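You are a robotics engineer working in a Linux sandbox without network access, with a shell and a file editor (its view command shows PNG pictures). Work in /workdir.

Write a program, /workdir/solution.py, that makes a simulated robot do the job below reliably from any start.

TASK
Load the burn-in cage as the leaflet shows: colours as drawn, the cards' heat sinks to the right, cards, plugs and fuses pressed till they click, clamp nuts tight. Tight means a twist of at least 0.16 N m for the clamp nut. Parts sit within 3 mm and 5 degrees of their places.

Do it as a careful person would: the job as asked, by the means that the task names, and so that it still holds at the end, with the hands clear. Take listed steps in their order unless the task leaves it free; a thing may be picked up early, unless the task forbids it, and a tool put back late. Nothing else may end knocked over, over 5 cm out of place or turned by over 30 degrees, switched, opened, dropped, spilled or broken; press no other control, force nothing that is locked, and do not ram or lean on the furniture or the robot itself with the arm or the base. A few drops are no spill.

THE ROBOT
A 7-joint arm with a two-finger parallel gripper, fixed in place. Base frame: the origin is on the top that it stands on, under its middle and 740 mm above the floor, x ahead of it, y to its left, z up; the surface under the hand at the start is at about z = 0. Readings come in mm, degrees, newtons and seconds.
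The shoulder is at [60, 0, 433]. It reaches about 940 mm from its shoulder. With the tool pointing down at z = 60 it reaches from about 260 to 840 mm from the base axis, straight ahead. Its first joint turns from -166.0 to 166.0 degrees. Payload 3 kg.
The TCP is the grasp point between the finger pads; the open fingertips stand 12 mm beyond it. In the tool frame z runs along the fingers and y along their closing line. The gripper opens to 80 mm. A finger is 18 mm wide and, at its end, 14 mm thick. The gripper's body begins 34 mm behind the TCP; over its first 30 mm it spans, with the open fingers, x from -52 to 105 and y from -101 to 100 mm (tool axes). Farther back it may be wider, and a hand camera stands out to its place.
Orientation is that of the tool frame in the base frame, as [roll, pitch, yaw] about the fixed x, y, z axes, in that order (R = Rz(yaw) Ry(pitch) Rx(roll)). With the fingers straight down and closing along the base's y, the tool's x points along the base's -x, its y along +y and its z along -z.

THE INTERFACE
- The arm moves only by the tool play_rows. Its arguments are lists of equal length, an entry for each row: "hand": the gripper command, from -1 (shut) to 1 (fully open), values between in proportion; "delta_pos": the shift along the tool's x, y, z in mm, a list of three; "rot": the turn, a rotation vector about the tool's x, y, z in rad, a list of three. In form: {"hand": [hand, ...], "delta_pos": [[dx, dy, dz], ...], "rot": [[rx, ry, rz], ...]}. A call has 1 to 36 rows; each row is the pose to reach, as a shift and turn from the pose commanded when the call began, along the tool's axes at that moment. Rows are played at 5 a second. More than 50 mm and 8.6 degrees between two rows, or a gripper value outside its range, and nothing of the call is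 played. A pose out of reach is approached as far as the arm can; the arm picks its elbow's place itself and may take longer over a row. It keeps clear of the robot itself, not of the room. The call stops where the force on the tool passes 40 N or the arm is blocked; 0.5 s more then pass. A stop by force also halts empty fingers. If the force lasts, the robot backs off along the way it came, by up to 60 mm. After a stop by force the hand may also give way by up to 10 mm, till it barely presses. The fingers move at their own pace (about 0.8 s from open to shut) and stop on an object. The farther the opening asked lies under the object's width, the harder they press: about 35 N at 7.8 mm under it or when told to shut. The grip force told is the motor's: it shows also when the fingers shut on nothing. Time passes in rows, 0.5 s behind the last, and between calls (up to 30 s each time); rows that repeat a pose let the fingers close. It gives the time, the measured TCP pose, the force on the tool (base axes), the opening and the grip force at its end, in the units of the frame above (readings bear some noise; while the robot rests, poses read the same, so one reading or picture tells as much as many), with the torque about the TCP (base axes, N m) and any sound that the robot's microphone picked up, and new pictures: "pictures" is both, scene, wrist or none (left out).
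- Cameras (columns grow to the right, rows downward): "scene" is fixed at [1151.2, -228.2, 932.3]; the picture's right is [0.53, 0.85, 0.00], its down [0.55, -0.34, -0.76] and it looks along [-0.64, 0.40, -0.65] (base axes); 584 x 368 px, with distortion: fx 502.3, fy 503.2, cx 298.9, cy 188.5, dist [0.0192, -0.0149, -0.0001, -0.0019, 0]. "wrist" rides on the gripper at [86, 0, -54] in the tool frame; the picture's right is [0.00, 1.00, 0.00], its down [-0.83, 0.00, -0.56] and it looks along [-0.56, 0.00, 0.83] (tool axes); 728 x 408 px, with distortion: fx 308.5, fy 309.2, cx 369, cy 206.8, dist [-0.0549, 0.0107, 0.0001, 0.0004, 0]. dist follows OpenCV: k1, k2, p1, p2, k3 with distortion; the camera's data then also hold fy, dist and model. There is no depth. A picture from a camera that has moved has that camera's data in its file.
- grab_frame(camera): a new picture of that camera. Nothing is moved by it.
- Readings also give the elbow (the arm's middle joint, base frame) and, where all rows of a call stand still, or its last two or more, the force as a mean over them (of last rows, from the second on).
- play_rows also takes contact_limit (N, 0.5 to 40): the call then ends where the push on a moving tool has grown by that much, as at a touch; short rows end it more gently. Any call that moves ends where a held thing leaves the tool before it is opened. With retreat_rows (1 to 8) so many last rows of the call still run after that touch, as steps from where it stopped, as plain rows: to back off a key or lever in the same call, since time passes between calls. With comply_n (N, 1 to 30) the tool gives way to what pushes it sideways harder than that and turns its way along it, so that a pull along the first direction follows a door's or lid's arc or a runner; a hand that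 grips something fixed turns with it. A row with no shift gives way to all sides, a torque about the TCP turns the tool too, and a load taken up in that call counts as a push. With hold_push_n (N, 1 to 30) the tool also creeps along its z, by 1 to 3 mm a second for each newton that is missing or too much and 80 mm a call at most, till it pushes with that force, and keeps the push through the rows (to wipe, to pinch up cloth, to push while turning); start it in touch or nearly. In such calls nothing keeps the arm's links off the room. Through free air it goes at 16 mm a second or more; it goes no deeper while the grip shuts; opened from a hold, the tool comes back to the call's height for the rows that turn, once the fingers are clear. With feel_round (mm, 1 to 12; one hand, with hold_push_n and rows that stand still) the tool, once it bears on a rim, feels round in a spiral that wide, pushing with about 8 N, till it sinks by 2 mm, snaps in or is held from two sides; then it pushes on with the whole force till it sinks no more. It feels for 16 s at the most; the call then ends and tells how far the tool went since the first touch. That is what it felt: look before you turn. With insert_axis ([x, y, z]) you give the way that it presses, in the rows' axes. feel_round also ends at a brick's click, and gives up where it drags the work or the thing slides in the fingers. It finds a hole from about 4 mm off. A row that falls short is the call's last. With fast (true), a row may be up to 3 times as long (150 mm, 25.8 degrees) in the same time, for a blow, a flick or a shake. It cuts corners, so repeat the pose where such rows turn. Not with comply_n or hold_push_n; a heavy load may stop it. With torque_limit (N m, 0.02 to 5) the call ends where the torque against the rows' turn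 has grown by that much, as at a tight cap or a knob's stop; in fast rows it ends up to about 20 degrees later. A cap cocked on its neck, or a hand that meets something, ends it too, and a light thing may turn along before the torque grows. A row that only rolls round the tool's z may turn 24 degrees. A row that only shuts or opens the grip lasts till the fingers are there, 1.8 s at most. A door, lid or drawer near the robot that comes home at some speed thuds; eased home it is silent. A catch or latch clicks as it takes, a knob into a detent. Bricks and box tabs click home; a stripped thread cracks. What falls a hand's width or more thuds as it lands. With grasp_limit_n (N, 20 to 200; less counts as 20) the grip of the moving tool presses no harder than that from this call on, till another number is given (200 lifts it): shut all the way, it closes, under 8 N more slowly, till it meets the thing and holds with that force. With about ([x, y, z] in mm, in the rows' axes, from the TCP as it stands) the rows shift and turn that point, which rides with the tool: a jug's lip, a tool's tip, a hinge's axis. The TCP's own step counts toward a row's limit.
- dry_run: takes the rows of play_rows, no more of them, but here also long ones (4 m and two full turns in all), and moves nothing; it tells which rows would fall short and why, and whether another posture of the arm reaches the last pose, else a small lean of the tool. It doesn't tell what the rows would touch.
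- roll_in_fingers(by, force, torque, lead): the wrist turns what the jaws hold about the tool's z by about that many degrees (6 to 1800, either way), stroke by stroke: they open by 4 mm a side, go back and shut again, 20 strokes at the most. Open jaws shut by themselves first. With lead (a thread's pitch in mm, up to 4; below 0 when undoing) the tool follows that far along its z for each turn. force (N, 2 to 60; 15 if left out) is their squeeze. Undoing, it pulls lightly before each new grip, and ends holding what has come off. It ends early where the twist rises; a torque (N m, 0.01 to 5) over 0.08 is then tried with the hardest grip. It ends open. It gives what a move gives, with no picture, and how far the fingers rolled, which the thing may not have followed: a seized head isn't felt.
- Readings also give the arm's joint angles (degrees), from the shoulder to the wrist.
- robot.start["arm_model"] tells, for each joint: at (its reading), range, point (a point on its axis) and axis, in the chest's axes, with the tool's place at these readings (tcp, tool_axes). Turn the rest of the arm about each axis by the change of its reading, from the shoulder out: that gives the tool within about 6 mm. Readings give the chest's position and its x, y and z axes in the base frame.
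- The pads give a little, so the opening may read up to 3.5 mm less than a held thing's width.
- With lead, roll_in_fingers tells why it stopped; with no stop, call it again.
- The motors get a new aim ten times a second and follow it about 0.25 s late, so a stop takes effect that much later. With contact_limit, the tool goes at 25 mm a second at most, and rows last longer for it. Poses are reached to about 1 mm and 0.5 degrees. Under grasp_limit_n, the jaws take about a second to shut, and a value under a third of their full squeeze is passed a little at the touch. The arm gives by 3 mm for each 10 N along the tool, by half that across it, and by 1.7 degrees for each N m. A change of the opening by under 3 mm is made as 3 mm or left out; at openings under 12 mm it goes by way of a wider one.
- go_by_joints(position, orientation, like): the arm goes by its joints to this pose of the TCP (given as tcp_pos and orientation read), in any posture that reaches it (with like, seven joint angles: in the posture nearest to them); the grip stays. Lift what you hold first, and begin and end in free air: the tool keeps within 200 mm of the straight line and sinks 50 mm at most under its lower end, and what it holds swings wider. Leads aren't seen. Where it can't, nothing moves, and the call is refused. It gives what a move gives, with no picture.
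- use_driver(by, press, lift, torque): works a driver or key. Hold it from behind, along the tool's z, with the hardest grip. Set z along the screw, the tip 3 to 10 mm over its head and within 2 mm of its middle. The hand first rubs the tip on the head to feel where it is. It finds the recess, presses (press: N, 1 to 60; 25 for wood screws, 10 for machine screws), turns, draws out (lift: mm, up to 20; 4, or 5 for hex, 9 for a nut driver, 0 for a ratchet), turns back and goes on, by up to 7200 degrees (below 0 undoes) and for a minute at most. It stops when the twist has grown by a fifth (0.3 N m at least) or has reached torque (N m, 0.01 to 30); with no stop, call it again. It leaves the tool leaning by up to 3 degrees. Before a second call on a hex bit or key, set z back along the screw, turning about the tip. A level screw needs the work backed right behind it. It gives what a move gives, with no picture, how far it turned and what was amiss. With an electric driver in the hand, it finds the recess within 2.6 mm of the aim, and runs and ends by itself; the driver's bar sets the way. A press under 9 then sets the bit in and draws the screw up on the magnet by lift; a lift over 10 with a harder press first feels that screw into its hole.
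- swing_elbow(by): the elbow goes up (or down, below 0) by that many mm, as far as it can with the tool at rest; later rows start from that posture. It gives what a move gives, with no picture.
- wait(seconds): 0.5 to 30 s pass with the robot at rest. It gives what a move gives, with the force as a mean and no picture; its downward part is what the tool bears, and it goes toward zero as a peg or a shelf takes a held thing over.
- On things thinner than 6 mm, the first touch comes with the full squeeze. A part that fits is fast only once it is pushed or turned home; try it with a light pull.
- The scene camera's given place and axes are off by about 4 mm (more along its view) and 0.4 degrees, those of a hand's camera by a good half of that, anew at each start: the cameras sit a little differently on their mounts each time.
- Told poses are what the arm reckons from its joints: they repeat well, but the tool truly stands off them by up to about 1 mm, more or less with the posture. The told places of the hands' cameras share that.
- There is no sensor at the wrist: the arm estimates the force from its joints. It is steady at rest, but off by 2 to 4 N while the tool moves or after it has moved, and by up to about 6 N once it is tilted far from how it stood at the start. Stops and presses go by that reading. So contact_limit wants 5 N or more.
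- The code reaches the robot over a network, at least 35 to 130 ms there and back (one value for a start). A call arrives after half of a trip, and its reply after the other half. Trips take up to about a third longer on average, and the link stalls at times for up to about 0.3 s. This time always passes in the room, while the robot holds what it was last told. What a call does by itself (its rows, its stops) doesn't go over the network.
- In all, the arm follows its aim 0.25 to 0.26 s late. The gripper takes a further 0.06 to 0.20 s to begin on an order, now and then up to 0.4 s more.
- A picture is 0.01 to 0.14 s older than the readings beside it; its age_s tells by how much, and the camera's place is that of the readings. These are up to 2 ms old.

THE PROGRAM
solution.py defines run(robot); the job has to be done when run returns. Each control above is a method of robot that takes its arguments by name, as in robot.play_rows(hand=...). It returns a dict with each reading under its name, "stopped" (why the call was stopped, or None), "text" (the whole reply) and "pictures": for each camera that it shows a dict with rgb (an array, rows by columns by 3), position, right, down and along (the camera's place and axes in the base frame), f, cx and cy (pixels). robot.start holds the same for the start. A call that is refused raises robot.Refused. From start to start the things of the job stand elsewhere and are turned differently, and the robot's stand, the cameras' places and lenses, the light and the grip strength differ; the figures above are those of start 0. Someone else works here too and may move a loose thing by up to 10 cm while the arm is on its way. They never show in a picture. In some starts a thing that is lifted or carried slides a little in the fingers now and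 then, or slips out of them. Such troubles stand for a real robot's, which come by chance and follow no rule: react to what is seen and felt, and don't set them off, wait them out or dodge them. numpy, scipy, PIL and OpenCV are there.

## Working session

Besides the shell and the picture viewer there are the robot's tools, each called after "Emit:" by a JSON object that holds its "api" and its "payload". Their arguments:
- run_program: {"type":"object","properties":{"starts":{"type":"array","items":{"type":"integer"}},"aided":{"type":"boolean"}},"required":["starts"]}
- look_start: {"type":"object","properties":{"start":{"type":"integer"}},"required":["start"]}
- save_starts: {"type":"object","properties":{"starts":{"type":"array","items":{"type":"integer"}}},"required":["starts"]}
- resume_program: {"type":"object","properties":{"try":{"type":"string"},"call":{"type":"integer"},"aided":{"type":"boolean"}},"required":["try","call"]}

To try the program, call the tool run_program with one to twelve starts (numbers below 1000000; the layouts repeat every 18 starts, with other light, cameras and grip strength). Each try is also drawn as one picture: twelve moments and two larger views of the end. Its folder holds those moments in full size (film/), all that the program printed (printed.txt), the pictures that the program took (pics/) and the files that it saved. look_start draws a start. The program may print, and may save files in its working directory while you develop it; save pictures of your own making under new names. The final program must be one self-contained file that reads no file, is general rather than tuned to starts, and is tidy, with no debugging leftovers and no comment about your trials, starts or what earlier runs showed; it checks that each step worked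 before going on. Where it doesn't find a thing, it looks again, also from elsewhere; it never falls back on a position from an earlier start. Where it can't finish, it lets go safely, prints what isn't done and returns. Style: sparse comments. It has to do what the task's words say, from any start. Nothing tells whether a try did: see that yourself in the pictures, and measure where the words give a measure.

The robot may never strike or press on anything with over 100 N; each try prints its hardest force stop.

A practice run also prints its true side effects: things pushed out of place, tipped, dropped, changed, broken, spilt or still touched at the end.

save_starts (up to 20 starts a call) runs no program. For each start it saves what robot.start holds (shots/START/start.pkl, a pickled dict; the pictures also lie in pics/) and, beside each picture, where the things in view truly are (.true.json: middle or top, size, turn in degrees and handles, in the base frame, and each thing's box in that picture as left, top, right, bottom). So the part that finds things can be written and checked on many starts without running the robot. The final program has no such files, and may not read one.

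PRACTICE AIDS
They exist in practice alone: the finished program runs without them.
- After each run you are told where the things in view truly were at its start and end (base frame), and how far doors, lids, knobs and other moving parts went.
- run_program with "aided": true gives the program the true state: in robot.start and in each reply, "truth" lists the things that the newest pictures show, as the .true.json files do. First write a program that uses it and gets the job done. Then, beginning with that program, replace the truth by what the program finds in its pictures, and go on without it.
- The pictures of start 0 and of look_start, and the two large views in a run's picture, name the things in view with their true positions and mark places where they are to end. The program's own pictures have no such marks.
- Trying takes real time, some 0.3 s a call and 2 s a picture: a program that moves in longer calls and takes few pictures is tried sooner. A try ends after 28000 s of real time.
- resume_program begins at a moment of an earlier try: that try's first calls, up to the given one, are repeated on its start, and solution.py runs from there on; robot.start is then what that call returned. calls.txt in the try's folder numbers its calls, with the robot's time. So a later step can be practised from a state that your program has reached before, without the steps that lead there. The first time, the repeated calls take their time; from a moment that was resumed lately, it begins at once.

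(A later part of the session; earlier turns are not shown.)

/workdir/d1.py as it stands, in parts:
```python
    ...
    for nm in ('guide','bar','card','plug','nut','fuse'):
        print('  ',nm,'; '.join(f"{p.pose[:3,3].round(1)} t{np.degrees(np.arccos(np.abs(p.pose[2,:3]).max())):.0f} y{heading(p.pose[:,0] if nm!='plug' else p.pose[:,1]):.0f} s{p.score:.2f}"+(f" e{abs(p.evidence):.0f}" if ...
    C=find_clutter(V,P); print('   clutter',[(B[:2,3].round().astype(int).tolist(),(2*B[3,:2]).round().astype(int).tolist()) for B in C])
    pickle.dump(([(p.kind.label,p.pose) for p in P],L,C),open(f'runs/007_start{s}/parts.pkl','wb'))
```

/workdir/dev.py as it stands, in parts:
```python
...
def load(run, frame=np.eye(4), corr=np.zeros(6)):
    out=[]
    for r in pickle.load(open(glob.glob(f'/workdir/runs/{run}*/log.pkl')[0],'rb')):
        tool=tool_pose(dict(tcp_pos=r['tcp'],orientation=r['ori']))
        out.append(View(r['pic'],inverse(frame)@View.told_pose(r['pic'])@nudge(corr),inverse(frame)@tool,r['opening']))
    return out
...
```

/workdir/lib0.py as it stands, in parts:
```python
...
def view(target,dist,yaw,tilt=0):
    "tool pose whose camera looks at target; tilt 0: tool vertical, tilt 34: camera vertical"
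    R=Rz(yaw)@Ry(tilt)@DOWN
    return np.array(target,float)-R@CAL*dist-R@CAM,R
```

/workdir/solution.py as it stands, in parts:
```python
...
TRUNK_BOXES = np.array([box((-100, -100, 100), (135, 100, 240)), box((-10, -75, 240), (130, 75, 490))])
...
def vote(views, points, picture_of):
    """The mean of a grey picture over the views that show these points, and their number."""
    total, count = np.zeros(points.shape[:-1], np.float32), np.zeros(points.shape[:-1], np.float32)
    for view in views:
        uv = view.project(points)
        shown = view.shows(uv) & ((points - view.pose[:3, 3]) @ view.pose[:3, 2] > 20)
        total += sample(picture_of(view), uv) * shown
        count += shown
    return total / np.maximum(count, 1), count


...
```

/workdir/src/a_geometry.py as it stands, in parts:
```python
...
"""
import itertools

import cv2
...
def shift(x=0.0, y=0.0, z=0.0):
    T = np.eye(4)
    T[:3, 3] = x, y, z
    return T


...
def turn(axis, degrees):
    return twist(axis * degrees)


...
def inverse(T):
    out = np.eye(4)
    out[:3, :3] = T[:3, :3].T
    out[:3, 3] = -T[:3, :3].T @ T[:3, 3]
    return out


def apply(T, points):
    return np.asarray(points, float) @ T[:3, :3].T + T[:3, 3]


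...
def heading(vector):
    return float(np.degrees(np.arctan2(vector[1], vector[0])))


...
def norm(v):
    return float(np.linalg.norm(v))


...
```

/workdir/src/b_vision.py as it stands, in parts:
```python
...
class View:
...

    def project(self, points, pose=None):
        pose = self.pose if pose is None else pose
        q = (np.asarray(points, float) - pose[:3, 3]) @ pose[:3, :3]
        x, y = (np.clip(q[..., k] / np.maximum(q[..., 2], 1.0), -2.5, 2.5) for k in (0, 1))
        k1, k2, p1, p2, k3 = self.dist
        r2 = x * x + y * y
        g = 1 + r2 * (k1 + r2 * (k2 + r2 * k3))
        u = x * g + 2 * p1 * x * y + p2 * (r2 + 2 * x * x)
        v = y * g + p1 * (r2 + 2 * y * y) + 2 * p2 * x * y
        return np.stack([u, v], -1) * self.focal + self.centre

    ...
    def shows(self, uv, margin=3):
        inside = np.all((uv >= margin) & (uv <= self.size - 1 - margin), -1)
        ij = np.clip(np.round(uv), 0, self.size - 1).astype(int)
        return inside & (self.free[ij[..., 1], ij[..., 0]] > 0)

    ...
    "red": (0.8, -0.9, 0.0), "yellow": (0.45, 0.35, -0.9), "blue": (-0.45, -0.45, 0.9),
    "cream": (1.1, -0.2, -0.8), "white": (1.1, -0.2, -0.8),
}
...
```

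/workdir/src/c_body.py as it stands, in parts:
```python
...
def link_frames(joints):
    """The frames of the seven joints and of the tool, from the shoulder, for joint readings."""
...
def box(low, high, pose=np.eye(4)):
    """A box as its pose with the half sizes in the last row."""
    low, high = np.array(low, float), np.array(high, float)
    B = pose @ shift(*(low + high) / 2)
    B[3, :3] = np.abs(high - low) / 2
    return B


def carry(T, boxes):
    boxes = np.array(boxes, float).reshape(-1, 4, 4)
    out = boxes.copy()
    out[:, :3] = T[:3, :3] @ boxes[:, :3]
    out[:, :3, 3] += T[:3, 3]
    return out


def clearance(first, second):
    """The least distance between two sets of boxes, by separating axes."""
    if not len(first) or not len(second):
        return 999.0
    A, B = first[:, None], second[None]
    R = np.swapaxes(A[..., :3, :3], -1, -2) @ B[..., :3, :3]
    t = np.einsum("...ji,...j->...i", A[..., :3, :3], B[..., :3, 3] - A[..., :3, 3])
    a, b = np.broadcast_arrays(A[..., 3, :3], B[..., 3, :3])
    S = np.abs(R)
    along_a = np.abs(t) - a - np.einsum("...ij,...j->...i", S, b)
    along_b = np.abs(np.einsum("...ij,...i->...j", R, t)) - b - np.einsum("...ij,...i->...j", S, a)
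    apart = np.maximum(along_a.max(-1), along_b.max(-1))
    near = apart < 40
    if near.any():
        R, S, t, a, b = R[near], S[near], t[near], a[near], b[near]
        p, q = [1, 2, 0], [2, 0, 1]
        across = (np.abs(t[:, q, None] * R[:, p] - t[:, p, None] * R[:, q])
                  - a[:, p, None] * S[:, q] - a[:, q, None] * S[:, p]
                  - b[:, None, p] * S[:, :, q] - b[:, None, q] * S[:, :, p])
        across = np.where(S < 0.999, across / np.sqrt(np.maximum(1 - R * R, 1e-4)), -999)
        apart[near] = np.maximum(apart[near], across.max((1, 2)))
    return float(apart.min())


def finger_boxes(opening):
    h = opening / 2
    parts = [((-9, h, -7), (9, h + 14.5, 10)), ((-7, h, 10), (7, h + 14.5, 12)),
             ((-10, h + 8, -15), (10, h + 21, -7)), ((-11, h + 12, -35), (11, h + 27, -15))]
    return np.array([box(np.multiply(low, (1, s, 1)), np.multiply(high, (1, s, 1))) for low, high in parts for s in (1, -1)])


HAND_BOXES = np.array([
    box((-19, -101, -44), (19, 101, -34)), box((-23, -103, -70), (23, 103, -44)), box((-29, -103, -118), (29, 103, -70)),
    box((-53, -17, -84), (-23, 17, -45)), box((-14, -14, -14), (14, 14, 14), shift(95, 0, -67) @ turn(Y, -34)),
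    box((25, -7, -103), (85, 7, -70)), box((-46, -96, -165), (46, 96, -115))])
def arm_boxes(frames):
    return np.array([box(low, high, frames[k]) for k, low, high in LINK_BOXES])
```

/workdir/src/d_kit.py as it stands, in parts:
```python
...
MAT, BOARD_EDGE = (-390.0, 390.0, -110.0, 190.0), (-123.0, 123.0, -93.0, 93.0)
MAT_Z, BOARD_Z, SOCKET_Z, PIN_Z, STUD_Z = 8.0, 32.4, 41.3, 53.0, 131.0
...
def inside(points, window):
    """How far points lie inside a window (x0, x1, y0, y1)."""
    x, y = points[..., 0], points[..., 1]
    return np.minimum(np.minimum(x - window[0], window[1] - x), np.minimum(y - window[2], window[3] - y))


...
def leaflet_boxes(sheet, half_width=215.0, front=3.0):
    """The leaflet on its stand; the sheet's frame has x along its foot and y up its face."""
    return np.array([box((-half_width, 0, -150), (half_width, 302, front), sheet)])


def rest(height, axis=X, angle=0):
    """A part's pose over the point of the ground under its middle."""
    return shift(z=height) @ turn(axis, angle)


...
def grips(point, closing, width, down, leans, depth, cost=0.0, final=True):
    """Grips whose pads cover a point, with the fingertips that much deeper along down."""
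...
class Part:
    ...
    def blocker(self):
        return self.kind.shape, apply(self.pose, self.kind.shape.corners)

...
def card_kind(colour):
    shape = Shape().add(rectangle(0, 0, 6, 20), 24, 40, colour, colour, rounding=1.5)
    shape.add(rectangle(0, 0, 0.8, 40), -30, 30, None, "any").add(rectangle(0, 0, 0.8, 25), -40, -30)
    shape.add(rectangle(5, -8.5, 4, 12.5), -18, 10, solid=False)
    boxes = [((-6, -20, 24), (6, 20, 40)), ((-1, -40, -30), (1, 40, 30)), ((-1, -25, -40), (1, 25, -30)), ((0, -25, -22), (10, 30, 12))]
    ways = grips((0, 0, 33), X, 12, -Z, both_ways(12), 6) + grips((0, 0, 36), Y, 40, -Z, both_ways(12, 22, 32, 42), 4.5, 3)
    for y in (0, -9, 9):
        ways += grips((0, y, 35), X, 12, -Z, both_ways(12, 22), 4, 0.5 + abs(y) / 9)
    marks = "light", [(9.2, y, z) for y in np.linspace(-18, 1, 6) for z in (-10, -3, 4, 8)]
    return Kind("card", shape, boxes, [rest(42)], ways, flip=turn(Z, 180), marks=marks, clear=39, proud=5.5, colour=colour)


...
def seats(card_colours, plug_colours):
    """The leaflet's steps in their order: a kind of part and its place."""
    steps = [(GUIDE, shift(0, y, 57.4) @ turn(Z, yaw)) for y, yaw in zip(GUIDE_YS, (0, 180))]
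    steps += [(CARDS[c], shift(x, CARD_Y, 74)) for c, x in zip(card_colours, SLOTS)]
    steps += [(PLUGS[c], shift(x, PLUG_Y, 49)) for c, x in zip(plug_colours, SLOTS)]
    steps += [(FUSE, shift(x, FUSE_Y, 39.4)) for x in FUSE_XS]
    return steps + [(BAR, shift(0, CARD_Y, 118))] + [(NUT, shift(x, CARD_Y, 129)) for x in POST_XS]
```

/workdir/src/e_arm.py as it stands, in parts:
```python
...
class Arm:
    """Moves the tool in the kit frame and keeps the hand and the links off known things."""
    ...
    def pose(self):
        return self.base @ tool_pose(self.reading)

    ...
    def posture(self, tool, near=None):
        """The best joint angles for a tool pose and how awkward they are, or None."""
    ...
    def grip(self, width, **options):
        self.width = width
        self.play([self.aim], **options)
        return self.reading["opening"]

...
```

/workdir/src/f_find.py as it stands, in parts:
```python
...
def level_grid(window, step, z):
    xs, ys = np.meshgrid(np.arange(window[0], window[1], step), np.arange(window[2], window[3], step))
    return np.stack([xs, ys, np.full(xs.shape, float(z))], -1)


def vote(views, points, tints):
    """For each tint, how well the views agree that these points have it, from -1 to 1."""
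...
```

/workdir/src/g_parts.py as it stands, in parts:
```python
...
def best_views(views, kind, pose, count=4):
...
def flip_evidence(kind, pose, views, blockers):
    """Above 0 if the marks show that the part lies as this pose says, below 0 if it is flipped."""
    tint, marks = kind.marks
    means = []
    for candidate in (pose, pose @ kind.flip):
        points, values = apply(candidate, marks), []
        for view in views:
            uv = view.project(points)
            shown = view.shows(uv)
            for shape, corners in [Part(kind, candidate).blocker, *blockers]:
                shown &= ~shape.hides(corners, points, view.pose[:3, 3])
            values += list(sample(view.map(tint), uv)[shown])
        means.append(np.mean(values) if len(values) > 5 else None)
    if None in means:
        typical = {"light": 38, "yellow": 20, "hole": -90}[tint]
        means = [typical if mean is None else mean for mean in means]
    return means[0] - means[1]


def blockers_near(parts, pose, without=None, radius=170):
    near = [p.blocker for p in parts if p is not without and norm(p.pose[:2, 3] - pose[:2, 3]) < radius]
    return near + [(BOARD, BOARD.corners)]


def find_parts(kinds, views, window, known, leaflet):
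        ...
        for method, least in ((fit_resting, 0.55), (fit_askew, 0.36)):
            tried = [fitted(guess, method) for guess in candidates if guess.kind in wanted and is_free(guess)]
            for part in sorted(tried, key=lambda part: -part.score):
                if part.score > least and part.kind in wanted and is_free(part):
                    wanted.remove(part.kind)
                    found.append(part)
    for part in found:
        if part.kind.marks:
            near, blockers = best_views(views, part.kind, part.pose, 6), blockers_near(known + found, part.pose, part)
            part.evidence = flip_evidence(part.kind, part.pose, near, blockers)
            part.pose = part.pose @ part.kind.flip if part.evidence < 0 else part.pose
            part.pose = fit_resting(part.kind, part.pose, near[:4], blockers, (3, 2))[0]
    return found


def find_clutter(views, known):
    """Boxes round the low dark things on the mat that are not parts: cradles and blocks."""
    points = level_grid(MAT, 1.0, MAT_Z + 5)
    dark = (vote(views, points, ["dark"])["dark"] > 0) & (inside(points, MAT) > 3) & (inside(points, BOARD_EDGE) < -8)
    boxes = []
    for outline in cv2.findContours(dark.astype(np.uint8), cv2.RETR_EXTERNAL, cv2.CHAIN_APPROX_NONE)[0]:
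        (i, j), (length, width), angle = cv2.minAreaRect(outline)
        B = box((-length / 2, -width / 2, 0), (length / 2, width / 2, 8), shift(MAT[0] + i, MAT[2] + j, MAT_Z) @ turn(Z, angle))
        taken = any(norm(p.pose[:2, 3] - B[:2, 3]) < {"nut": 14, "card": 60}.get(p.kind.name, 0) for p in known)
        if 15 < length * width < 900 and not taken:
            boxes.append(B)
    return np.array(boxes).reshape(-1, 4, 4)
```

```bash
cd /workdir && python3 - <<'E'
s=open('src/b_vision.py').read()
s=s.replace('''"cream": (1.1, -0.2, -0.8), "white": (1.1, -0.2, -0.8),''','''"cream": (1.1, -0.2, -0.8), "white": (1.1, -0.2, -0.8), "metal": (1.0, -1.1, 0.4),''')
s=s.replace('''    def project(self, points, pose=None):''','''    def without(self, groups):
        """A copy in which the hull of each group of points is hidden."""
        other = copy.copy(self)
        other.free = self.free.copy()
        for points in groups:
            if ((points - self.pose[:3, 3]) @ self.pose[:3, 2]).min() > 20:
                cv2.fillConvexPoly(other.free, cv2.convexHull(np.round(self.project(points)).astype(np.int32)), 0)
        other.free = cv2.erode(other.free, np.ones((5, 5), np.uint8))
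        return other

    def project(self, points, pose=None):''')
open('src/b_vision.py','w').write(s)
s=open('src/a_geometry.py').read()
s=s.replace("import itertools\n","import copy\nimport functools\nimport itertools\n")
open('src/a_geometry.py','w').write(s)
s=open('src/d_kit.py').read()
s=s.replace('''marks = "light", [(9.2, y, z) for y in np.linspace(-18, 1, 6) for z in (-10, -3, 4, 8)]''','''marks = "metal", [(x, y, 10.2) for y in np.linspace(-19, 0, 8) for x in (5.5, 7.5)]''')
open('src/d_kit.py','w').write(s)
s=open('src/g_parts.py').read()
s=s.replace('''            shown = view.shows(uv)
            for shape''','''            shown = view.shows(uv) & ((points - view.pose[:3, 3]) @ view.pose[:3, 2] > 20)
            for shape''')
s=s.replace('{"light": 38, "yellow": 20, "hole": -90}','{"metal": 6, "yellow": 20, "hole": -90}')
s=s.replace('''            near, blockers = best_views(views, part.kind, part.pose, 6), blockers_near(known + found, part.pose, part)
            part.evidence = flip_evidence(part.kind, part.pose, near, blockers)''','''            near, blockers = best_views(views, part.kind, part.pose), blockers_near(known + found, part.pose, part)
            part.evidence = flip_evidence(part.kind, part.pose, views, blockers)''')
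s=s.replace("near[:4], blockers, (3, 2))[0]","near, blockers, (3, 2))[0]")
i=s.index('def find_clutter')
s=s[:i]+'''def find_clutter(views, known):
    """Boxes round the low dark things on the mat that are not parts: cradles and blocks."""
    points = level_grid(MAT, 1.0, MAT_Z + 5)
    views = [view.without(part.blocker[1] for part in known) for view in views]
    dark = (vote(views, points, ["dark"])["dark"] > 0.2) & (inside(points, MAT) > 3) & (inside(points, BOARD_EDGE) < -8)
    boxes = []
    for outline in cv2.findContours(dark.astype(np.uint8), cv2.RETR_EXTERNAL, cv2.CHAIN_APPROX_NONE)[0]:
        (i, j), (length, width), angle = cv2.minAreaRect(outline)
        B = box((-length / 2, -width / 2, 0), (length / 2, width / 2, 8), shift(MAT[0] + i, MAT[2] + j, MAT_Z) @ turn(Z, angle))
        if 15 < length * width < 900 and min(length, width) > 2.5:
            boxes.append(B)
    return np.array(boxes).reshape(-1, 4, 4)
'''
open('src/g_parts.py','w').write(s)
s=open('d1.py').read()
s=s.replace('f" e{abs(p.evidence):.0f}"','f" e{abs(p.evidence):.0f}"').replace("for B in C])","for B in C if B[0,3]>0])")
open('d1.py','w').write(s)
E
(python3 d1.py 0 1 2 > /tmp/a.txt &  python3 d1.py 9 11 14 > /tmp/b.txt; wait); cat /tmp/a.txt /tmp/b.txt | sed 's/  */ /g'
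```

```text
start 0 leaflet [ 65. 229. -0.] 4.5 [] 2.4
 n 19 16.8
 guide [-257.7 96.2 32.9] t0 y-0 s0.80 e45; [-257.6 152. 32.9] t0 y180 s0.60 e48
 bar [259.9 70. 19.7] t0 y-0 s0.93
 card [-318.7 18.4 49.8] t1 y0 s0.70 e11; [-353.7 18. 50. ] t0 y-0 s0.63 e9; [-174.2 17.9 50. ] t0 y-0 s0.59 e33; [-246.6 17.7 50.2] t1 y-0 s0.61 e31; [-210. 18. 50.] t0 y-0 s0.55 e32; [-277. 17.7 51.7] t8 y1 s0.51 e5
 plug [225. -72.1 23. ] t0 y90 s0.78; [274.9 -9.9 22.9] t0 y90 s0.77; [ 240. -129.4 8.1] t0 y-126 s0.76; [181.1 -50.8 16. ] t0 y-70 s0.76; [161.2 -4.6 16. ] t0 y-54 s0.73; [224.7 -10.2 23. ] t0 y90 s0.69
 nut [145. 174.8 15. ] t0 y17 s0.84 e23; [268.9 172.7 14.9] t0 y14 s0.81 e25
 fuse [ 361.4 -128.8 5.1] t0 y50 s0.81; [374.8 -22.2 13.1] t0 y137 s0.76
 clutter [([329, 86], [12, 12]), ([190, 86], [12, 11]), ([330, 54], [11, 10]), ([190, 54], [12, 10]), ([324, -10], [16, 5]), ([355, -10], [6, 17]), ([354, -72], [16, 6]), ([325, -72], [16, 6])]
start 1 leaflet [-23. 231. -0.] -0.8 ['rbyyrbrbyyrb', 'rbyyrbrbyyrb'] 2.3
 n 19 24.5
 guide [-257.9 95.7 33.1] t0 y-0 s0.71 e50; [-257.9 151.6 32.9] t0 y180 s0.57 e53
 bar [260. 70. 19.8] t0 y0 s0.91
 card [-354.1 17.6 50. ] t0 y-0 s0.66 e6; [-318.2 17.8 49.9] t0 y-0 s0.66 e16; [-174.1 18. 49.7] t0 y0 s0.63 e30; [-282.2 17.8 49.9] t0 y0 s0.61 e13; [-246.7 18.2 49.4] t1 y0 s0.57 e13; [-210.2 17.9 49.6] t0 y0 s0.58 e34
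 plug [230.2 -95.7 15.9] t0 y-54 s0.81; [275. -72.1 22.9] t0 y90 s0.81; [186.9 -92. 15.9] t0 y12 s0.78; [239.2 32.1 15.9] t0 y-176 s0.77; [287.8 -17.4 16. ] t0 y115 s0.77; [174.9 -10. 23. ] t0 y90 s0.75
 nut [166.8 121. 14.9] t0 y7 s0.86 e24; [260.8 198.1 9.9] t43 y-6 s0.64 e17
 fuse [ 372.9 -101.1 13.1] t0 y132 s0.81; [412.9 -60.8 5.1] t0 y37 s0.67
 clutter [([326, 86], [18, 11]), ([188, 86], [12, 13]), ([330, 54], [12, 11]), ([190, 54], [13, 11]), ([354, -10], [16, 7]), ([324, -10], [16, 7]), ([324, -72], [16, 7]), ([354, -72], [17, 7])]
start 2 leaflet [-16. 245. -0.] 1.8 ['rbyyrbrbyyrb'] 2.3
 n 19 21.7
 guide [-257.6 97.2 33.1] t0 y-0 s0.51 e47; [-257.5 153. 33. ] t0 y-180 s0.48 e35
 bar [260.6 68.8 19.9] t0 y-0 s0.79
 card [-318.7 19.6 50. ] t0 y-2 s0.59 e23; [-281.8 19. 50. ] t0 y-0 s0.57 e40; [-354.2 19.4 50. ] t0 y-0 s0.56 e16; [-174.4 18. 50.2] t0 y-0 s0.45 e36; [-246.8 18.1 50.8] t2 y-1 s0.44 e25; [-210.7 18.2 50.7] t1 y-0 s0.42 e39
 plug [244.2 12.3 16.1] t0 y-80 s0.68; [276.3 34.7 16. ] t0 y-89 s0.67; [225.3 -73. 23. ] t0 y90 s0.66; [ 188.4 -124. 12.5] t11 y-128 s0.65; [178.3 32.2 16. ] t0 y-141 s0.63; [268.8 -94.1 16.1] t0 y134 s0.61
 nut [280.6 110.6 15. ] t0 y2 s0.71 e23; [210.6 166.6 15. ] t0 y-1 s0.71 e23
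 fuse [410.5 -86.6 5.2] t0 y87 s0.70; [408.6 -30.3 9.6] t13 y-0 s0.59
 clutter [([330, 85], [12, 10]), ([190, 85], [12, 12]), ([150, 74], [5, 5]), ([330, 52], [11, 9]), ([190, 52], [10, 12]), ([356, -11], [16, 5]), ([326, -12], [15, 5]), ([355, -73], [16, 6]), ([325, -73], [16, 6])]
start 9 leaflet [-39. 220. -0.] -3.8 ['rbyyrbrbyyrb'] 2.4
 n 19 19.7
 guide [-258.3 96.4 33.2] t0 y-0 s0.70 e64; [-258.2 152.5 33.1] t0 y180 s0.58 e48
 bar [260.1 69.5 19.8] t0 y-0 s0.90
 card [-354.8 18.4 50. ] t0 y-0 s0.61 e22; [-318.7 18.5 50. ] t0 y-0 s0.55 e23; [-280.3 18.2 52.1] t3 y0 s0.55 e21; [-246.6 18.3 50.6] t1 y1 s0.52 e15; [-174.3 18.1 50.2] t0 y0 s0.52 e36; [-211.4 18.3 50.8] t2 y1 s0.44 e18
 plug [175.2 -10.2 23. ] t0 y90 s0.76; [290.2 -90.3 16.1] t0 y65 s0.75; [275.2 -10.2 23.1] t0 y90 s0.73; [174.4 -56.7 16.1] t0 y-143 s0.71; [219.2 -50.7 16.1] t0 y-108 s0.69; [225.2 -10.1 23. ] t0 y90 s0.65
 nut [179.1 126.9 15. ] t0 y-0 s0.86 e24; [269.9 139.8 15. ] t0 y3 s0.84 e24
 fuse [ 376.3 -102.6 13.2] t0 y94 s0.80; [316.2 -5.5 13.2] t0 y79 s0.78
 clutter [([190, 86], [11, 10]), ([329, 85], [12, 12]), ([190, 54], [10, 9]), ([330, 54], [11, 11]), ([355, -10], [15, 6]), ([326, -10], [18, 6]), ([355, -72], [15, 6]), ([325, -73], [6, 16])]
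start 11 leaflet [ 59. 241. -0.] 2.0 ['rbyyrbrbyyrb'] 2.4
 n 19 17.1
 guide [-258.1 95.5 33.2] t0 y0 s0.68 e48; [-258.3 151.5 33. ] t0 y-180 s0.55 e51
 bar [259.4 71. 20. ] t0 y0 s0.82
 card [-318.9 18. 51.3] t1 y-0 s0.60 e14; [-354.5 17.1 50. ] t0 y0 s0.59 e7; [-246.8 17.9 51.1] t1 y0 s0.57 e25; [-282.7 18. 51.5] t1 y-0 s0.55 e25; [-174.3 17.9 50.2] t0 y0 s0.55 e30; [-211.1 17.9 51. ] t1 y0 s0.47 e34
 plug [ 279.1 -128.1 8. ] t0 y-14 s0.71; [224.6 -8.7 23.1] t0 y90 s0.70; [166.7 -79.2 16. ] t0 y-40 s0.69; [274.9 -9. 23.7] t1 y92 s0.67; [ 205. -126.2 12.9] t13 y-141 s0.66; [153.1 13.9 16.1] t0 y-113 s0.65
 nut [282.6 111.6 15. ] t0 y14 s0.81 e25; [172.6 126.5 15. ] t0 y-3 s0.80 e24
 fuse [352.5 14.5 13.1] t0 y67 s0.70; [417.2 -44.4 5.2] t0 y51 s0.57
 clutter [([330, 88], [10, 10]), ([190, 86], [11, 11]), ([330, 56], [11, 11]), ([189, 55], [11, 13]), ([355, -8], [17, 6]), ([325, -9], [16, 6]), ([355, -71], [16, 7]), ([325, -71], [16, 6])]
start 14 leaflet [-93. 222. -0.] -1.9 ['rbyyrbrbyyrb'] 2.4
 n 19 16.8
 guide [-257.7 96.2 33. ] t0 y0 s0.74 e59; [-257.8 152.1 33. ] t0 y180 s0.58 e52
 bar [260. 69.3 19.9] t0 y-0 s0.86
 card [-318.8 18.2 49.9] t1 y-0 s0.66 e26; [-353.9 18.1 50. ] t0 y0 s0.64 e19; [-246. 18.2 49.9] t0 y-0 s0.61 e13; [-281.9 18.2 49.9] t0 y-0 s0.60 e1; [-174.2 18.1 50. ] t0 y-0 s0.56 e39; [-210. 18.1 49.9] t0 y-0 s0.51 e50
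 plug [274.8 -10.5 23. ] t0 y90 s0.79; [235.1 12.8 16.1] t0 y-57 s0.78; [251.4 -68.7 16. ] t0 y149 s0.78; [153.8 -59.5 16. ] t0 y168 s0.77; [175.1 -10.3 23. ] t0 y90 s0.73; [ 270.8 -121.1 12.9] t13 y-10 s0.70
 nut [193.2 175.6 15. ] t0 y2 s0.84 e24; [271.2 155.6 15. ] t0 y16 s0.83 e23
 fuse [318.7 19.5 13.1] t0 y161 s0.76; [301.7 -49.5 13.1] t0 y93 s0.73
 clutter [([354, 184], [3, 27]), ([330, 86], [12, 17]), ([190, 86], [11, 10]), ([330, 54], [11, 11]), ([190, 53], [10, 10]), ([355, -11], [6, 17]), ([324, -10], [17, 5]), ([324, -72], [16, 6]), ([354, -72], [17, 7])]
```

```bash
cd /workdir && cat > v1.py <<'E'
from dev import *
K=pickle.load(open('kits.pkl','rb'))
for s in range(18):
    seen={}
    for cam in ('scene','wrist'):
        for t in json.load(open(f'shots/{s}/pics/000_{cam}.true.json'))['things']:
            if any(w in t['name'] for w in ('fuse','nut')): seen[tuple(t['centre'])]=f"{t['name'].split()[-1]} {apply(inverse(K[s]),t['centre']).round().astype(int).tolist()} t{t['tilt']}"
    print(s,'; '.join(seen.values()))
E
python3 v1.py
```

```text
0 fuse [362, -128, 5] t36
1 fuse [374, -100, 13] t0
2 fuse [410, -85, 5] t162
3 fuse [386, -86, 13] t0
4 fuse [316, -44, 13] t0
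5 fuse [354, -179, 5] t18
6 fuse [352, -48, 13] t0
7 fuse [384, -108, 13] t0
8 fuse [346, -168, 5] t112
9 fuse [377, -102, 13] t0
10 fuse [378, -136, 5] t108
11 fuse [417, -45, 5] t102
12 fuse [378, -108, 13] t0
13 fuse [374, -92, 13] t0
14 fuse [302, -48, 13] t0
15 fuse [350, -94, 13] t0
16 fuse [388, -65, 13] t0
17 fuse [292, -120, 5] t0
```

```bash
cd /workdir && cat > src/h_plan.py <<'E'


# ---------------------------------------------------------------- choosing grips

REGRIP_COST = 14.0


class Stance:
    """The hand round a part: its grip there, the arm's joints and how wide the fingers may open."""

    def __init__(self, grip, pose, joints, opening, cost):
        self.grip, self.pose, self.joints, self.opening, self.cost = grip, pose, joints, opening, cost
        self.tool = pose @ grip.pose


def lifted(boxes, heights):
    return np.concatenate([carry(shift(z=height), boxes) for height in heights])


def stance(arm, grip, pose, obstacles):
    """How well the hand can come down on a part in this grip and leave again, or None."""
    tool = pose @ grip.pose
    if tool[2, 2] > -0.45 or abs(tool[2, 1]) > 0.35:
        return None
    hand = carry(tool, HAND_BOXES)
    low = clearance(hand, GROUND_BOXES)
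    if low < 3 or clearance(carry(tool, finger_boxes(grip.width + 4)), GROUND_BOXES) < 0.8:
        return None
    near = obstacles[clearance(box((-30, -30, -10), (30, 30, 60), shift(*tool[:3, 3]))[None], obstacles, each=True) < 150]
    room, spare = max((min(clearance(lifted(carry(tool, finger_boxes(grip.width + 2 * spare)), (0, 14, 28, 50)), near), spare), spare)
                      for spare in ((5.0, 3.0, 2.0) if grip.width else (0.0,)))
    if not grip.width:
        room = clearance(lifted(carry(tool, finger_boxes(0)), (0, 14, 28)), near)
    if room < 0.3:
        return None
    low = min(low, clearance(lifted(hand, (0, 30, 70)), np.concatenate([near, carry(arm.base, TRUNK_BOXES)])))
    found = arm.posture(tool) if low > 3 else None
    above = found and arm.posture(shift(z=70) @ tool, found[0])
    if not above or np.abs(above[0] - found[0]).max() > 45:
        return None
    if clearance(arm_boxes([arm.shoulder @ f for f in link_frames(found[0])]), np.concatenate([obstacles, GROUND_BOXES])) < 10:
        return None
    cost = grip.cost + (found[1] + above[1]) / 2 + 8 * max(0, 1 - room / 4) ** 2 + 6 * max(0, 1 - low / 14) ** 2
    return Stance(grip, pose, found[0], grip.width + 2 * spare, cost)


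def best_stance(arm, kind, grip, pose, obstacles):
    found = [stance(arm, grip, pose @ same, obstacles) for same in kind.same]
    return min(filter(None, found), key=lambda option: option.cost, default=None)


def free_spots(part, obstacles, count=5):
    """Open places on the mat where a part can be set down to be gripped anew."""
    points = level_grid(MAT, 15, MAT_Z).reshape(-1, 3)
    size = np.linalg.norm(part.kind.boxes[:, 3, :3], axis=1).max()
    room = np.array([clearance(box((-1, -1, 0), (1, 1, 60), shift(*point))[None], obstacles) for point in points])
    worth = np.minimum(room, size + 55) - np.linalg.norm(points - part.pose[:3, 3], axis=1) / 12
    worth[(room < size + 8) | (inside(points, MAT) < size + 8)] = -np.inf
    spots = []
    while len(spots) < count and np.isfinite(worth.max()):
        spots.append(points[np.argmax(worth)])
        worth[np.linalg.norm(points - spots[-1], axis=1) < 50] = -np.inf
    return spots


def plan_move(arm, part, seat, regrips):
    """The next move on a part's way to its seat: its cost, where to take the part and where to put it.

    Where no one grip suits both ends, the part is set down and taken anew, at most so many times.
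    """
    kind, obstacles = part.kind, arm.obstacles(without=part)
    ways, places = range(len(kind.grips)), [part.pose, shift(z=kind.proud) @ seat]
    if regrips:
        yaws = range(0, 360 // min(len(kind.same), 2), 30)
        places += [shift(*spot) @ turn(Z, yaw) @ rest for spot in free_spots(part, obstacles) for rest in kind.rests for yaw in yaws
                   if not (kind is NUT and yaw and rest[2, 2])]
    nothing = (np.inf, None, None)

    @functools.cache
    def at(place, way):
        return best_stance(arm, kind, kind.grips[way], places[place], obstacles)

    @functools.cache
    def when_held(way, left):
        options = [(at(1, way).cost, at(1, way), True)] if kind.grips[way].final and at(1, way) else []
        for place in range(2, len(places) if left else 2):
            if at(place, way):
                options.append((at(place, way).cost + REGRIP_COST + when_lying(place, left - 1)[0], at(place, way), False))
        return min(options, key=lambda option: option[0], default=nothing)

    @functools.cache
    def when_lying(place, left):
        options = [(at(place, way).cost + when_held(way, left)[0], way) for way in ways
                   if (left or when_held(way, 0)[1]) and at(place, way)]
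        return min(options, default=nothing)

    cost, way = when_lying(0, regrips)[:2]
    return (cost, at(0, way), *when_held(way, regrips)[1:]) if np.isfinite(cost) else None
E
python3 - <<'E'
s=open('/workdir/src/c_body.py').read()
s=s.replace('''def clearance(first, second):
    """The least distance between two sets of boxes, by separating axes."""''','''def clearance(first, second, each=False):
    """The least distance between two sets of boxes by separating axes, in all or to each of the second."""''')
s=s.replace("    return float(apart.min())","    return apart.min(0) if each else float(apart.min())")
open('/workdir/src/c_body.py','w').write(s)
E
cat > d2.py <<'E'
from dev import *
KINDS={k.label:k for k in [GUIDE,FUSE,BAR,NUT,*CARDS.values(),*PLUGS.values()]}
class R: pass
def setup(s,run=None):
    r=R(); r.start=pickle.load(open(f'shots/{s}/start.pkl','rb')); arm=Arm(r)
    run=run or f'007_start{s}'
    arm.base=pickle.load(open(f'runs/{run}/cal.pkl','rb'))[0]
    P,L,C=pickle.load(open(f'runs/{run}/parts.pkl','rb'))
    arm.parts=[Part(KINDS[l],p) for l,p in P]
    for p in arm.parts:
        if p.kind.name=='card': p.pose=shift(-354.2+36*round((p.pose[0,3]+354.2)/36),18.2,50)
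    arm.fixtures=dict(cage=CAGE_BOXES,leaflet=leaflet_boxes(L),clutter=C,rack=np.concatenate([carry(p.pose,box((-6,-47,-42),(6,47,-4))) for p in arm.parts if p.kind.name=='card']))
    return arm
def desc(st):
    T=st.tool; return f"{T[:3,3].round().astype(int).tolist()} yaw{heading(np.cross(T[:3,1],Z)*-1):.0f} lean{np.degrees(np.arcsin(-T[2,0])):.0f} w{st.grip.width:.0f}+{st.opening-st.grip.width:.0f} c{st.cost:.1f}"
if __name__=='__main__':
  for s in sys.argv[1:]:
    arm=setup(s); cols=[dict(r='red',b='blue',y='yellow')[c] for c in 'rbyyrb']; print('start',s)
    for kind,seat in seats(cols,cols):
        for k in range(4):
            t=time.time()
            for n in range(3):
                plans=[(m,p) for p in arm.parts if p.kind is kind and not p.seated for m in [plan_move(arm,p,seat,n)] if m]
                if plans and min(m[0] for m,p in plans)<25+20*n: break
            if not plans: print('  NO PLAN',kind.label,[p.pose[:3,3].round() for p in arm.parts if p.kind is kind and not p.seated]); p=[p for p in arm.parts if p.kind is kind and not p.seated][0]; p.pose=seat;p.seated=True; break
            (cost,a,b,final),p=min(plans,key=lambda x:x[0][0])
            print(f'  {kind.label:11s} {cost:4.0f}',desc(a),'->',desc(b),f'{time.time()-t:.1f}s')
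            p.pose=b.pose
            if final: p.pose=seat; p.seated=True; break
E
(python3 d2.py 0 > /tmp/a.txt &  python3 d2.py 9 > /tmp/b.txt; wait); cat /tmp/a.txt /tmp/b.txt | sed 's/  */ /g'
```

```text
start 0
 guide 1 [-258, 152, 56] yaw-0 lean0 w12+10 c0.5 -> [0, -5, 80] yaw-180 lean-0 w12+10 c0.0 0.5s
 guide 7 [-258, 96, 60] yaw180 lean0 w12+4 c5.8 -> [0, 79, 85] yaw-0 lean-0 w12+10 c1.0 0.2s
 red card 7 [-246, 18, 94] yaw-0 lean-0 w40+10 c3.6 -> [-80, 37, 123] yaw-0 lean-0 w40+10 c3.1 0.6s
 blue card 5 [-282, 23, 92] yaw-90 lean-22 w12+10 c1.7 -> [-48, 41, 122] yaw-90 lean-22 w12+6 c2.9 1.2s
 yellow card 7 [-210, 18, 94] yaw-180 lean-0 w40+10 c3.9 -> [-16, 37, 123] yaw-180 lean-0 w40+10 c3.0 1.2s
 yellow card 12 [-314, 18, 93] yaw-0 lean22 w40+10 c7.4 -> [20, 37, 122] yaw-0 lean22 w40+10 c4.3 0.6s
 red card 7 [-174, 18, 94] yaw-0 lean-0 w40+10 c3.8 -> [48, 37, 123] yaw-0 lean-0 w40+10 c3.0 0.8s
 blue card 11 [-352, 18, 93] yaw-0 lean12 w40+10 c7.9 -> [82, 37, 123] yaw-0 lean12 w40+10 c3.4 0.4s
 red plug 4 [225, -72, 43] yaw-90 lean0 w16+10 c0.0 -> [-80, -40, 72] yaw90 lean-0 w16+10 c3.9 0.3s
 NO PLAN blue plug [array([275., -10., 23.]), array([ 240., -129., 8.])]
 NO PLAN yellow plug [array([181., -51., 16.]), array([225., -10., 23.])]
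 NO PLAN yellow plug [array([225., -10., 23.])]
 NO PLAN red plug [array([161., -5., 16.])]
 NO PLAN blue plug [array([ 240., -129., 8.])]
 NO PLAN fuse [array([ 361., -129., 5.]), array([375., -22., 13.])]
 fuse 17 [375, -22, 22] yaw137 lean0 w10+10 c0.0 -> [210, -80, 22] yaw-0 lean-0 w10+10 c0.0 4.1s
 fuse 3 [210, -80, 24] yaw-90 lean-0 w38+10 c0.0 -> [45, -75, 55] yaw-90 lean-0 w38+10 c2.9 0.2s
 bar 1 [260, 70, 29] yaw-0 lean0 w18+10 c0.0 -> [0, 37, 127] yaw-0 lean-0 w18+10 c0.5 0.8s
 nut 0 [145, 175, 25] yaw-88 lean0 w23+10 c0.0 -> [-108, 37, 146] yaw75 lean-0 w23+10 c0.0 0.4s
 nut 0 [269, 173, 25] yaw-121 lean-0 w23+10 c0.0 -> [108, 37, 146] yaw45 lean-0 w23+10 c0.0 0.1s
start 9
 guide 0 [-258, 153, 56] yaw-0 lean-0 w12+10 c0.5 -> [0, -5, 80] yaw-180 lean-0 w12+10 c0.0 0.4s
 guide 6 [-258, 96, 61] yaw180 lean0 w12+6 c5.3 -> [0, 79, 85] yaw-0 lean-0 w12+10 c1.0 0.2s
 red card 6 [-246, 18, 94] yaw-180 lean-0 w40+10 c3.0 -> [-80, 37, 123] yaw-180 lean-0 w40+10 c3.0 0.5s
 blue card 2 [-282, 21, 89] yaw90 lean12 w12+10 c0.8 -> [-48, 39, 118] yaw90 lean12 w12+6 c1.6 1.3s
 yellow card 4 [-210, 16, 89] yaw90 lean-12 w12+10 c2.2 -> [-16, 35, 118] yaw90 lean-12 w12+6 c1.5 1.2s
 yellow card 10 [-314, 18, 93] yaw-180 lean-22 w40+10 c4.2 -> [20, 37, 122] yaw-180 lean-22 w40+10 c5.9 0.5s
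 red card 4 [-174, 16, 89] yaw90 lean-12 w12+10 c2.1 -> [48, 35, 118] yaw90 lean-12 w12+6 c1.5 0.6s
 blue card 13 [-348, 18, 92] yaw-180 lean-32 w40+10 c6.1 -> [86, 37, 121] yaw-180 lean-32 w40+10 c7.2 0.4s
 red plug 17 [175, -10, 39] yaw0 lean-0 w24+6 c1.5 -> [-210, 145, 39] yaw-60 lean-0 w24+10 c0.5 7.4s
 red plug 1 [-211, 144, 42] yaw30 lean-8 w16+10 c0.2 -> [-80, -42, 72] yaw90 lean-8 w16+10 c0.4 0.4s
 NO PLAN blue plug [array([290., -90., 16.]), array([275., -10., 23.])]
 NO PLAN yellow plug [array([174., -57., 16.]), array([225., -10., 23.])]
 NO PLAN yellow plug [array([225., -10., 23.])]
 NO PLAN red plug [array([219., -51., 16.])]
 NO PLAN blue plug [array([275., -10., 23.])]
 fuse 5 [316, -6, 24] yaw169 lean-0 w38+10 c0.0 -> [-45, -75, 55] yaw-90 lean-0 w38+10 c4.7 0.2s
 fuse 5 [376, -103, 24] yaw-176 lean-0 w38+10 c0.0 -> [45, -75, 55] yaw-90 lean-0 w38+10 c4.8 0.1s
 bar 1 [260, 70, 29] yaw-0 lean0 w18+10 c0.1 -> [0, 37, 127] yaw-0 lean-0 w18+10 c0.5 0.4s
 nut 0 [179, 127, 25] yaw75 lean-0 w23+10 c0.0 -> [-108, 37, 146] yaw-45 lean-0 w23+10 c0.0 0.2s
 nut 2 [270, 140, 25] yaw-102 lean-0 w23+10 c2.0 -> [108, 37, 146] yaw-15 lean-0 w23+10 c0.0 0.1s
```

```bash
cd /workdir && python3 - <<'E'
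s=open('/workdir/src/c_body.py').read()
s=s.replace("((-9, h, -7), (9, h + 14.5, 10)), ((-7, h, 10), (7, h + 14.5, 12))","((-9, h, -7), (9, h + 14, 10)), ((-7, h, 10), (7, h + 14, 12))")
open('/workdir/src/c_body.py','w').write(s)
s=open('/workdir/src/h_plan.py').read()
s=s.replace("""    room, spare = max((min(clearance(lifted(carry(tool, finger_boxes(grip.width + 2 * spare)), (0, 14, 28, 50)), near), spare), spare)
                      for spare in ((5.0, 3.0, 2.0) if grip.width else (0.0,)))
    if not grip.width:
        room = clearance(lifted(carry(tool, finger_boxes(0)), (0, 14, 28)), near)
    if room < 0.3:""","""    room, spare = -1.0, 0.0
    for gap in (5.0, 3.5, 2.5, 1.5) if grip.width else (0.0,):
        if (gap or 5) > room:
            fingers = lifted(carry(tool, finger_boxes(grip.width + 2 * gap)), (0, 14, 28, 50))
            room, spare = max((room, spare), (min(clearance(fingers, near), gap or 5), gap))
    if room < 0.3:""").replace("for gap in","for play in").replace("(gap or 5)","(play or 5)").replace("2 * gap)","2 * play)").replace("gap or 5), gap))","play or 5), play))")
s=s.replace("options.append((at(place, way).cost + REGRIP_COST + when_lying(place, left - 1)[0], at(place, way), False))",
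"""detour = REGRIP_COST + norm(places[place][:3, 3] - part.pose[:3, 3]) / 80
                options.append((at(place, way).cost + detour + when_lying(place, left - 1)[0], at(place, way), False))""")
open('/workdir/src/h_plan.py','w').write(s)
E
(python3 d2.py 0 1 2 > /tmp/a.txt &  python3 d2.py 9 11 14 > /tmp/b.txt; wait); cat /tmp/a.txt /tmp/b.txt | sed 's/  */ /g' | grep -E 'start|NO|plug' | cut -c1-130 | head -90
```

```text
start 0
 red plug 4 [225, -72, 43] yaw-90 lean0 w16+10 c0.0 -> [-80, -40, 72] yaw90 lean-0 w16+10 c3.9 0.1s
 blue plug 9 [275, -10, 42] yaw-90 lean0 w16+10 c0.0 -> [-48, -40, 72] yaw90 lean-0 w16+3 c9.4 0.2s
 yellow plug 9 [225, -10, 42] yaw-90 lean0 w16+10 c0.6 -> [-16, -40, 72] yaw90 lean-0 w16+3 c8.9 0.2s
 yellow plug 45 [184, -50, 25] yaw-160 lean-15 w24+10 c0.2 -> [252, -35, 25] yaw-0 lean-15 w24+10 c0.4 3.8s
 yellow plug 29 [271, -35, 23] yaw180 lean-45 w24+10 c2.4 -> [258, -41, 39] yaw-60 lean45 w24+10 c5.5 1.6s
 yellow plug 7 [254, -36, 42] yaw-150 lean8 w16+10 c0.2 -> [16, -42, 72] yaw-90 lean8 w16+3 c7.0 0.2s
 NO PLAN red plug [array([161., -5., 16.])]
 NO PLAN blue plug [array([ 240., -129., 8.])]
 NO PLAN fuse [array([ 361., -129., 5.]), array([375., -22., 13.])]
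start 1
 red plug 17 [178, -10, 39] yaw-0 lean15 w24+10 c0.7 -> [183, -18, 39] yaw30 lean15 w24+10 c0.9 3.6s
 red plug 1 [181, -21, 42] yaw-60 lean8 w16+10 c0.2 -> [-80, -42, 72] yaw-90 lean8 w16+10 c0.8 0.2s
 blue plug 7 [275, -74, 42] yaw-90 lean8 w16+10 c0.2 -> [-48, -42, 72] yaw-90 lean8 w16+3 c6.8 0.3s
 yellow plug 46 [239, 32, 25] yaw-86 lean0 w24+10 c0.0 -> [210, -20, 25] yaw-150 lean0 w24+10 c0.2 2.8s
 yellow plug 30 [224, -12, 23] yaw-150 lean-45 w24+10 c2.5 -> [210, -27, 39] yaw-90 lean45 w24+10 c6.4 1.2s
 yellow plug 7 [212, -20, 42] yaw-0 lean8 w16+10 c0.2 -> [-16, -42, 72] yaw-90 lean8 w16+3 c6.9 0.3s
 NO PLAN yellow plug [array([187., -92., 16.])]
 red plug 26 [218, -104, 24] yaw-144 lean33 w24+10 c3.7 -> [214, -87, 38] yaw120 lean-57 w24+10 c1.2 3.6s
 red plug 7 [211, -79, 42] yaw-150 lean-8 w16+10 c0.2 -> [48, -42, 72] yaw90 lean-8 w16+3 c6.7 0.3s
 blue plug 42 [291, -16, 25] yaw25 lean15 w24+10 c0.2 -> [342, 162, 25] yaw150 lean15 w24+10 c0.4 5.8s
 blue plug 27 [332, 167, 25] yaw150 lean33 w24+10 c1.5 -> [244, -42, 38] yaw120 lean-57 w24+10 c1.8 2.0s
 blue plug 7 [239, -36, 42] yaw-150 lean8 w16+10 c0.2 -> [80, -42, 72] yaw-90 lean8 w16+3 c6.7 0.2s
start 2
 red plug 1 [225, -75, 42] yaw90 lean-8 w16+10 c0.2 -> [-80, -42, 72] yaw90 lean-8 w16+10 c0.4 0.3s
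 blue plug 33 [281, -83, 23] yaw-136 lean-45 w24+10 c6.7 -> [255, -72, 39] yaw-90 lean45 w24+10 c5.1 2.6s
 blue plug 7 [253, -65, 42] yaw-0 lean-8 w16+10 c0.2 -> [-48, -42, 72] yaw90 lean-8 w16+3 c6.3 0.5s
 yellow plug 45 [189, -126, 21] yaw142 lean-8 w24+10 c0.0 -> [210, -80, 25] yaw-0 lean-0 w24+10 c0.0 8.3s
 yellow plug 29 [226, -80, 23] yaw180 lean-45 w24+10 c3.7 -> [204, -83, 39] yaw-150 lean45 w24+10 c5.1 2.9s
 yellow plug 6 [211, -81, 42] yaw120 lean-8 w16+10 c0.2 -> [-16, -42, 72] yaw90 lean-8 w16+3 c6.3 0.3s
 yellow plug 45 [244, 12, 25] yaw-170 lean0 w24+10 c0.0 -> [180, -50, 25] yaw-0 lean-0 w24+10 c0.0 2.8s
 yellow plug 29 [196, -50, 23] yaw180 lean-45 w24+10 c3.4 -> [207, -71, 39] yaw-120 lean45 w24+10 c5.0 2.3s
 yellow plug 7 [211, -66, 42] yaw150 lean-8 w16+10 c0.3 -> [16, -42, 72] yaw90 lean-8 w16+3 c6.3 0.3s
 NO PLAN red plug [array([178., 32., 16.])]
 NO PLAN blue plug [array([276., 35., 16.])]
 NO PLAN fuse [array([409., -30., 10.])]
start 9
 red plug 22 [175, -10, 39] yaw0 lean-0 w24+7 c1.5 -> [-210, 145, 39] yaw-60 lean-0 w24+10 c0.5 4.3s
 red plug 1 [-211, 144, 42] yaw30 lean-8 w16+10 c0.2 -> [-80, -42, 72] yaw90 lean-8 w16+10 c0.4 0.2s
 blue plug 7 [275, -12, 42] yaw90 lean-8 w16+10 c0.2 -> [-48, -42, 72] yaw90 lean-8 w16+3 c6.3 0.3s
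 yellow plug 7 [225, -12, 42] yaw90 lean-8 w16+10 c0.6 -> [-16, -42, 72] yaw90 lean-8 w16+3 c6.3 0.3s
 yellow plug 48 [174, -57, 25] yaw-53 lean-0 w24+5 c2.3 -> [255, 10, 25] yaw180 lean0 w24+10 c0.0 2.3s
 NO PLAN yellow plug [array([255., 10., 16.])]
 red plug 45 [219, -51, 25] yaw-18 lean-0 w24+10 c0.0 -> [255, -5, 25] yaw180 lean0 w24+10 c0.0 2.3s
 red plug 30 [271, -5, 23] yaw180 lean-45 w24+10 c4.1 -> [255, -12, 39] yaw-90 lean45 w24+10 c5.1 1.6s
 red plug 7 [253, -5, 42] yaw-0 lean-8 w16+10 c0.4 -> [48, -42, 72] yaw90 lean-8 w16+3 c6.3 0.2s
 blue plug 27 [303, -97, 25] yaw-25 lean33 w24+5 c5.5 -> [285, -89, 38] yaw90 lean-57 w24+10 c0.8 2.5s
 blue plug 7 [283, -80, 42] yaw-0 lean-8 w16+10 c0.3 -> [80, -42, 72] yaw90 lean-8 w16+3 c6.6 0.2s
start 11
 red plug 26 [194, -115, 22] yaw-51 lean-39 w24+10 c6.0 -> [243, -70, 40] yaw-60 lean40 w24+10 c2.3 2.1s
 red plug 3 [241, -64, 42] yaw30 lean8 w16+10 c0.2 -> [-80, -42, 72] yaw-90 lean8 w16+10 c2.6 0.2s
 blue plug 9 [275, -8, 43] yaw-88 lean-7 w16+10 c0.2 -> [-48, -42, 72] yaw90 lean-8 w16+3 c8.3 0.4s
 yellow plug 9 [225, -10, 42] yaw90 lean-8 w16+10 c0.9 -> [-16, -42, 72] yaw90 lean-8 w16+3 c8.0 0.3s
 NO PLAN yellow plug [array([167., -79., 16.])]
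 red plug 50 [156, 13, 25] yaw-23 lean15 w24+10 c2.8 -> [207, -35, 25] yaw180 lean15 w24+10 c1.5 1.9s
 red plug 30 [226, -35, 23] yaw180 lean-45 w24+10 c2.2 -> [210, -42, 39] yaw-90 lean45 w24+10 c6.2 1.3s
 red plug 7 [212, -35, 42] yaw-0 lean8 w16+10 c0.2 -> [48, -42, 72] yaw-90 lean8 w16+3 c6.9 0.2s
 blue plug 31 [275, -144, 15] yaw76 lean-45 w24+10 c4.1 -> [246, -83, 39] yaw-30 lean45 w24+10 c5.2 1.9s
 blue plug 7 [239, -81, 42] yaw-120 lean8 w16+10 c0.3 -> [80, -42, 72] yaw-90 lean8 w16+3 c7.0 0.3s
 NO PLAN nut [array([283., 112., 15.]), array([173., 127., 15.])]
start 14
 red plug 19 [178, -10, 39] yaw-180 lean-15 w24+10 c1.3 -> [182, -8, 39] yaw120 lean-15 w24+10 c0.9 5.8s
 red plug 2 [181, -4, 42] yaw-150 lean-8 w16+10 c2.0 -> [-80, -42, 72] yaw90 lean-8 w16+10 c0.5 0.2s
 blue plug 7 [275, -12, 42] yaw90 lean-8 w16+10 c0.6 -> [-48, -42, 72] yaw90 lean-8 w16+3 c6.3 0.3s
 NO PLAN yellow plug [array([235., 13., 16.]), array([154., -60., 16.])]
 NO PLAN yellow plug [array([154., -60., 16.])]
 red plug 44 [251, -69, 25] yaw59 lean-0 w24+10 c0.0 -> [195, -65, 25] yaw-0 lean-0 w24+10 c0.0 3.7s
 red plug 29 [211, -65, 23] yaw180 lean-45 w24+10 c3.4 -> [195, -72, 39] yaw-90 lean45 w24+10 c5.1 3.1s
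 red plug 7 [193, -65, 42] yaw-0 lean-8 w16+10 c0.3 -> [48, -42, 72] yaw90 lean-8 w16+3 c6.3 0.3s
 blue plug 47 [271, -123, 22] yaw-100 lean13 w24+10 c0.0 -> [165, -50, 25] yaw-0 lean-0 w24+10 c0.8 4.6s
 blue plug 30 [181, -50, 23] yaw180 lean-45 w24+10 c3.5 -> [162, -86, 39] yaw-120 lean45 w24+10 c5.0 2.5s
 blue plug 7 [164, -79, 42] yaw-30 lean-8 w16+10 c0.4 -> [80, -42, 72] yaw90 lean-8 w16+3 c6.6 0.2s
 NO PLAN nut [array([271., 156., 15.])]
```

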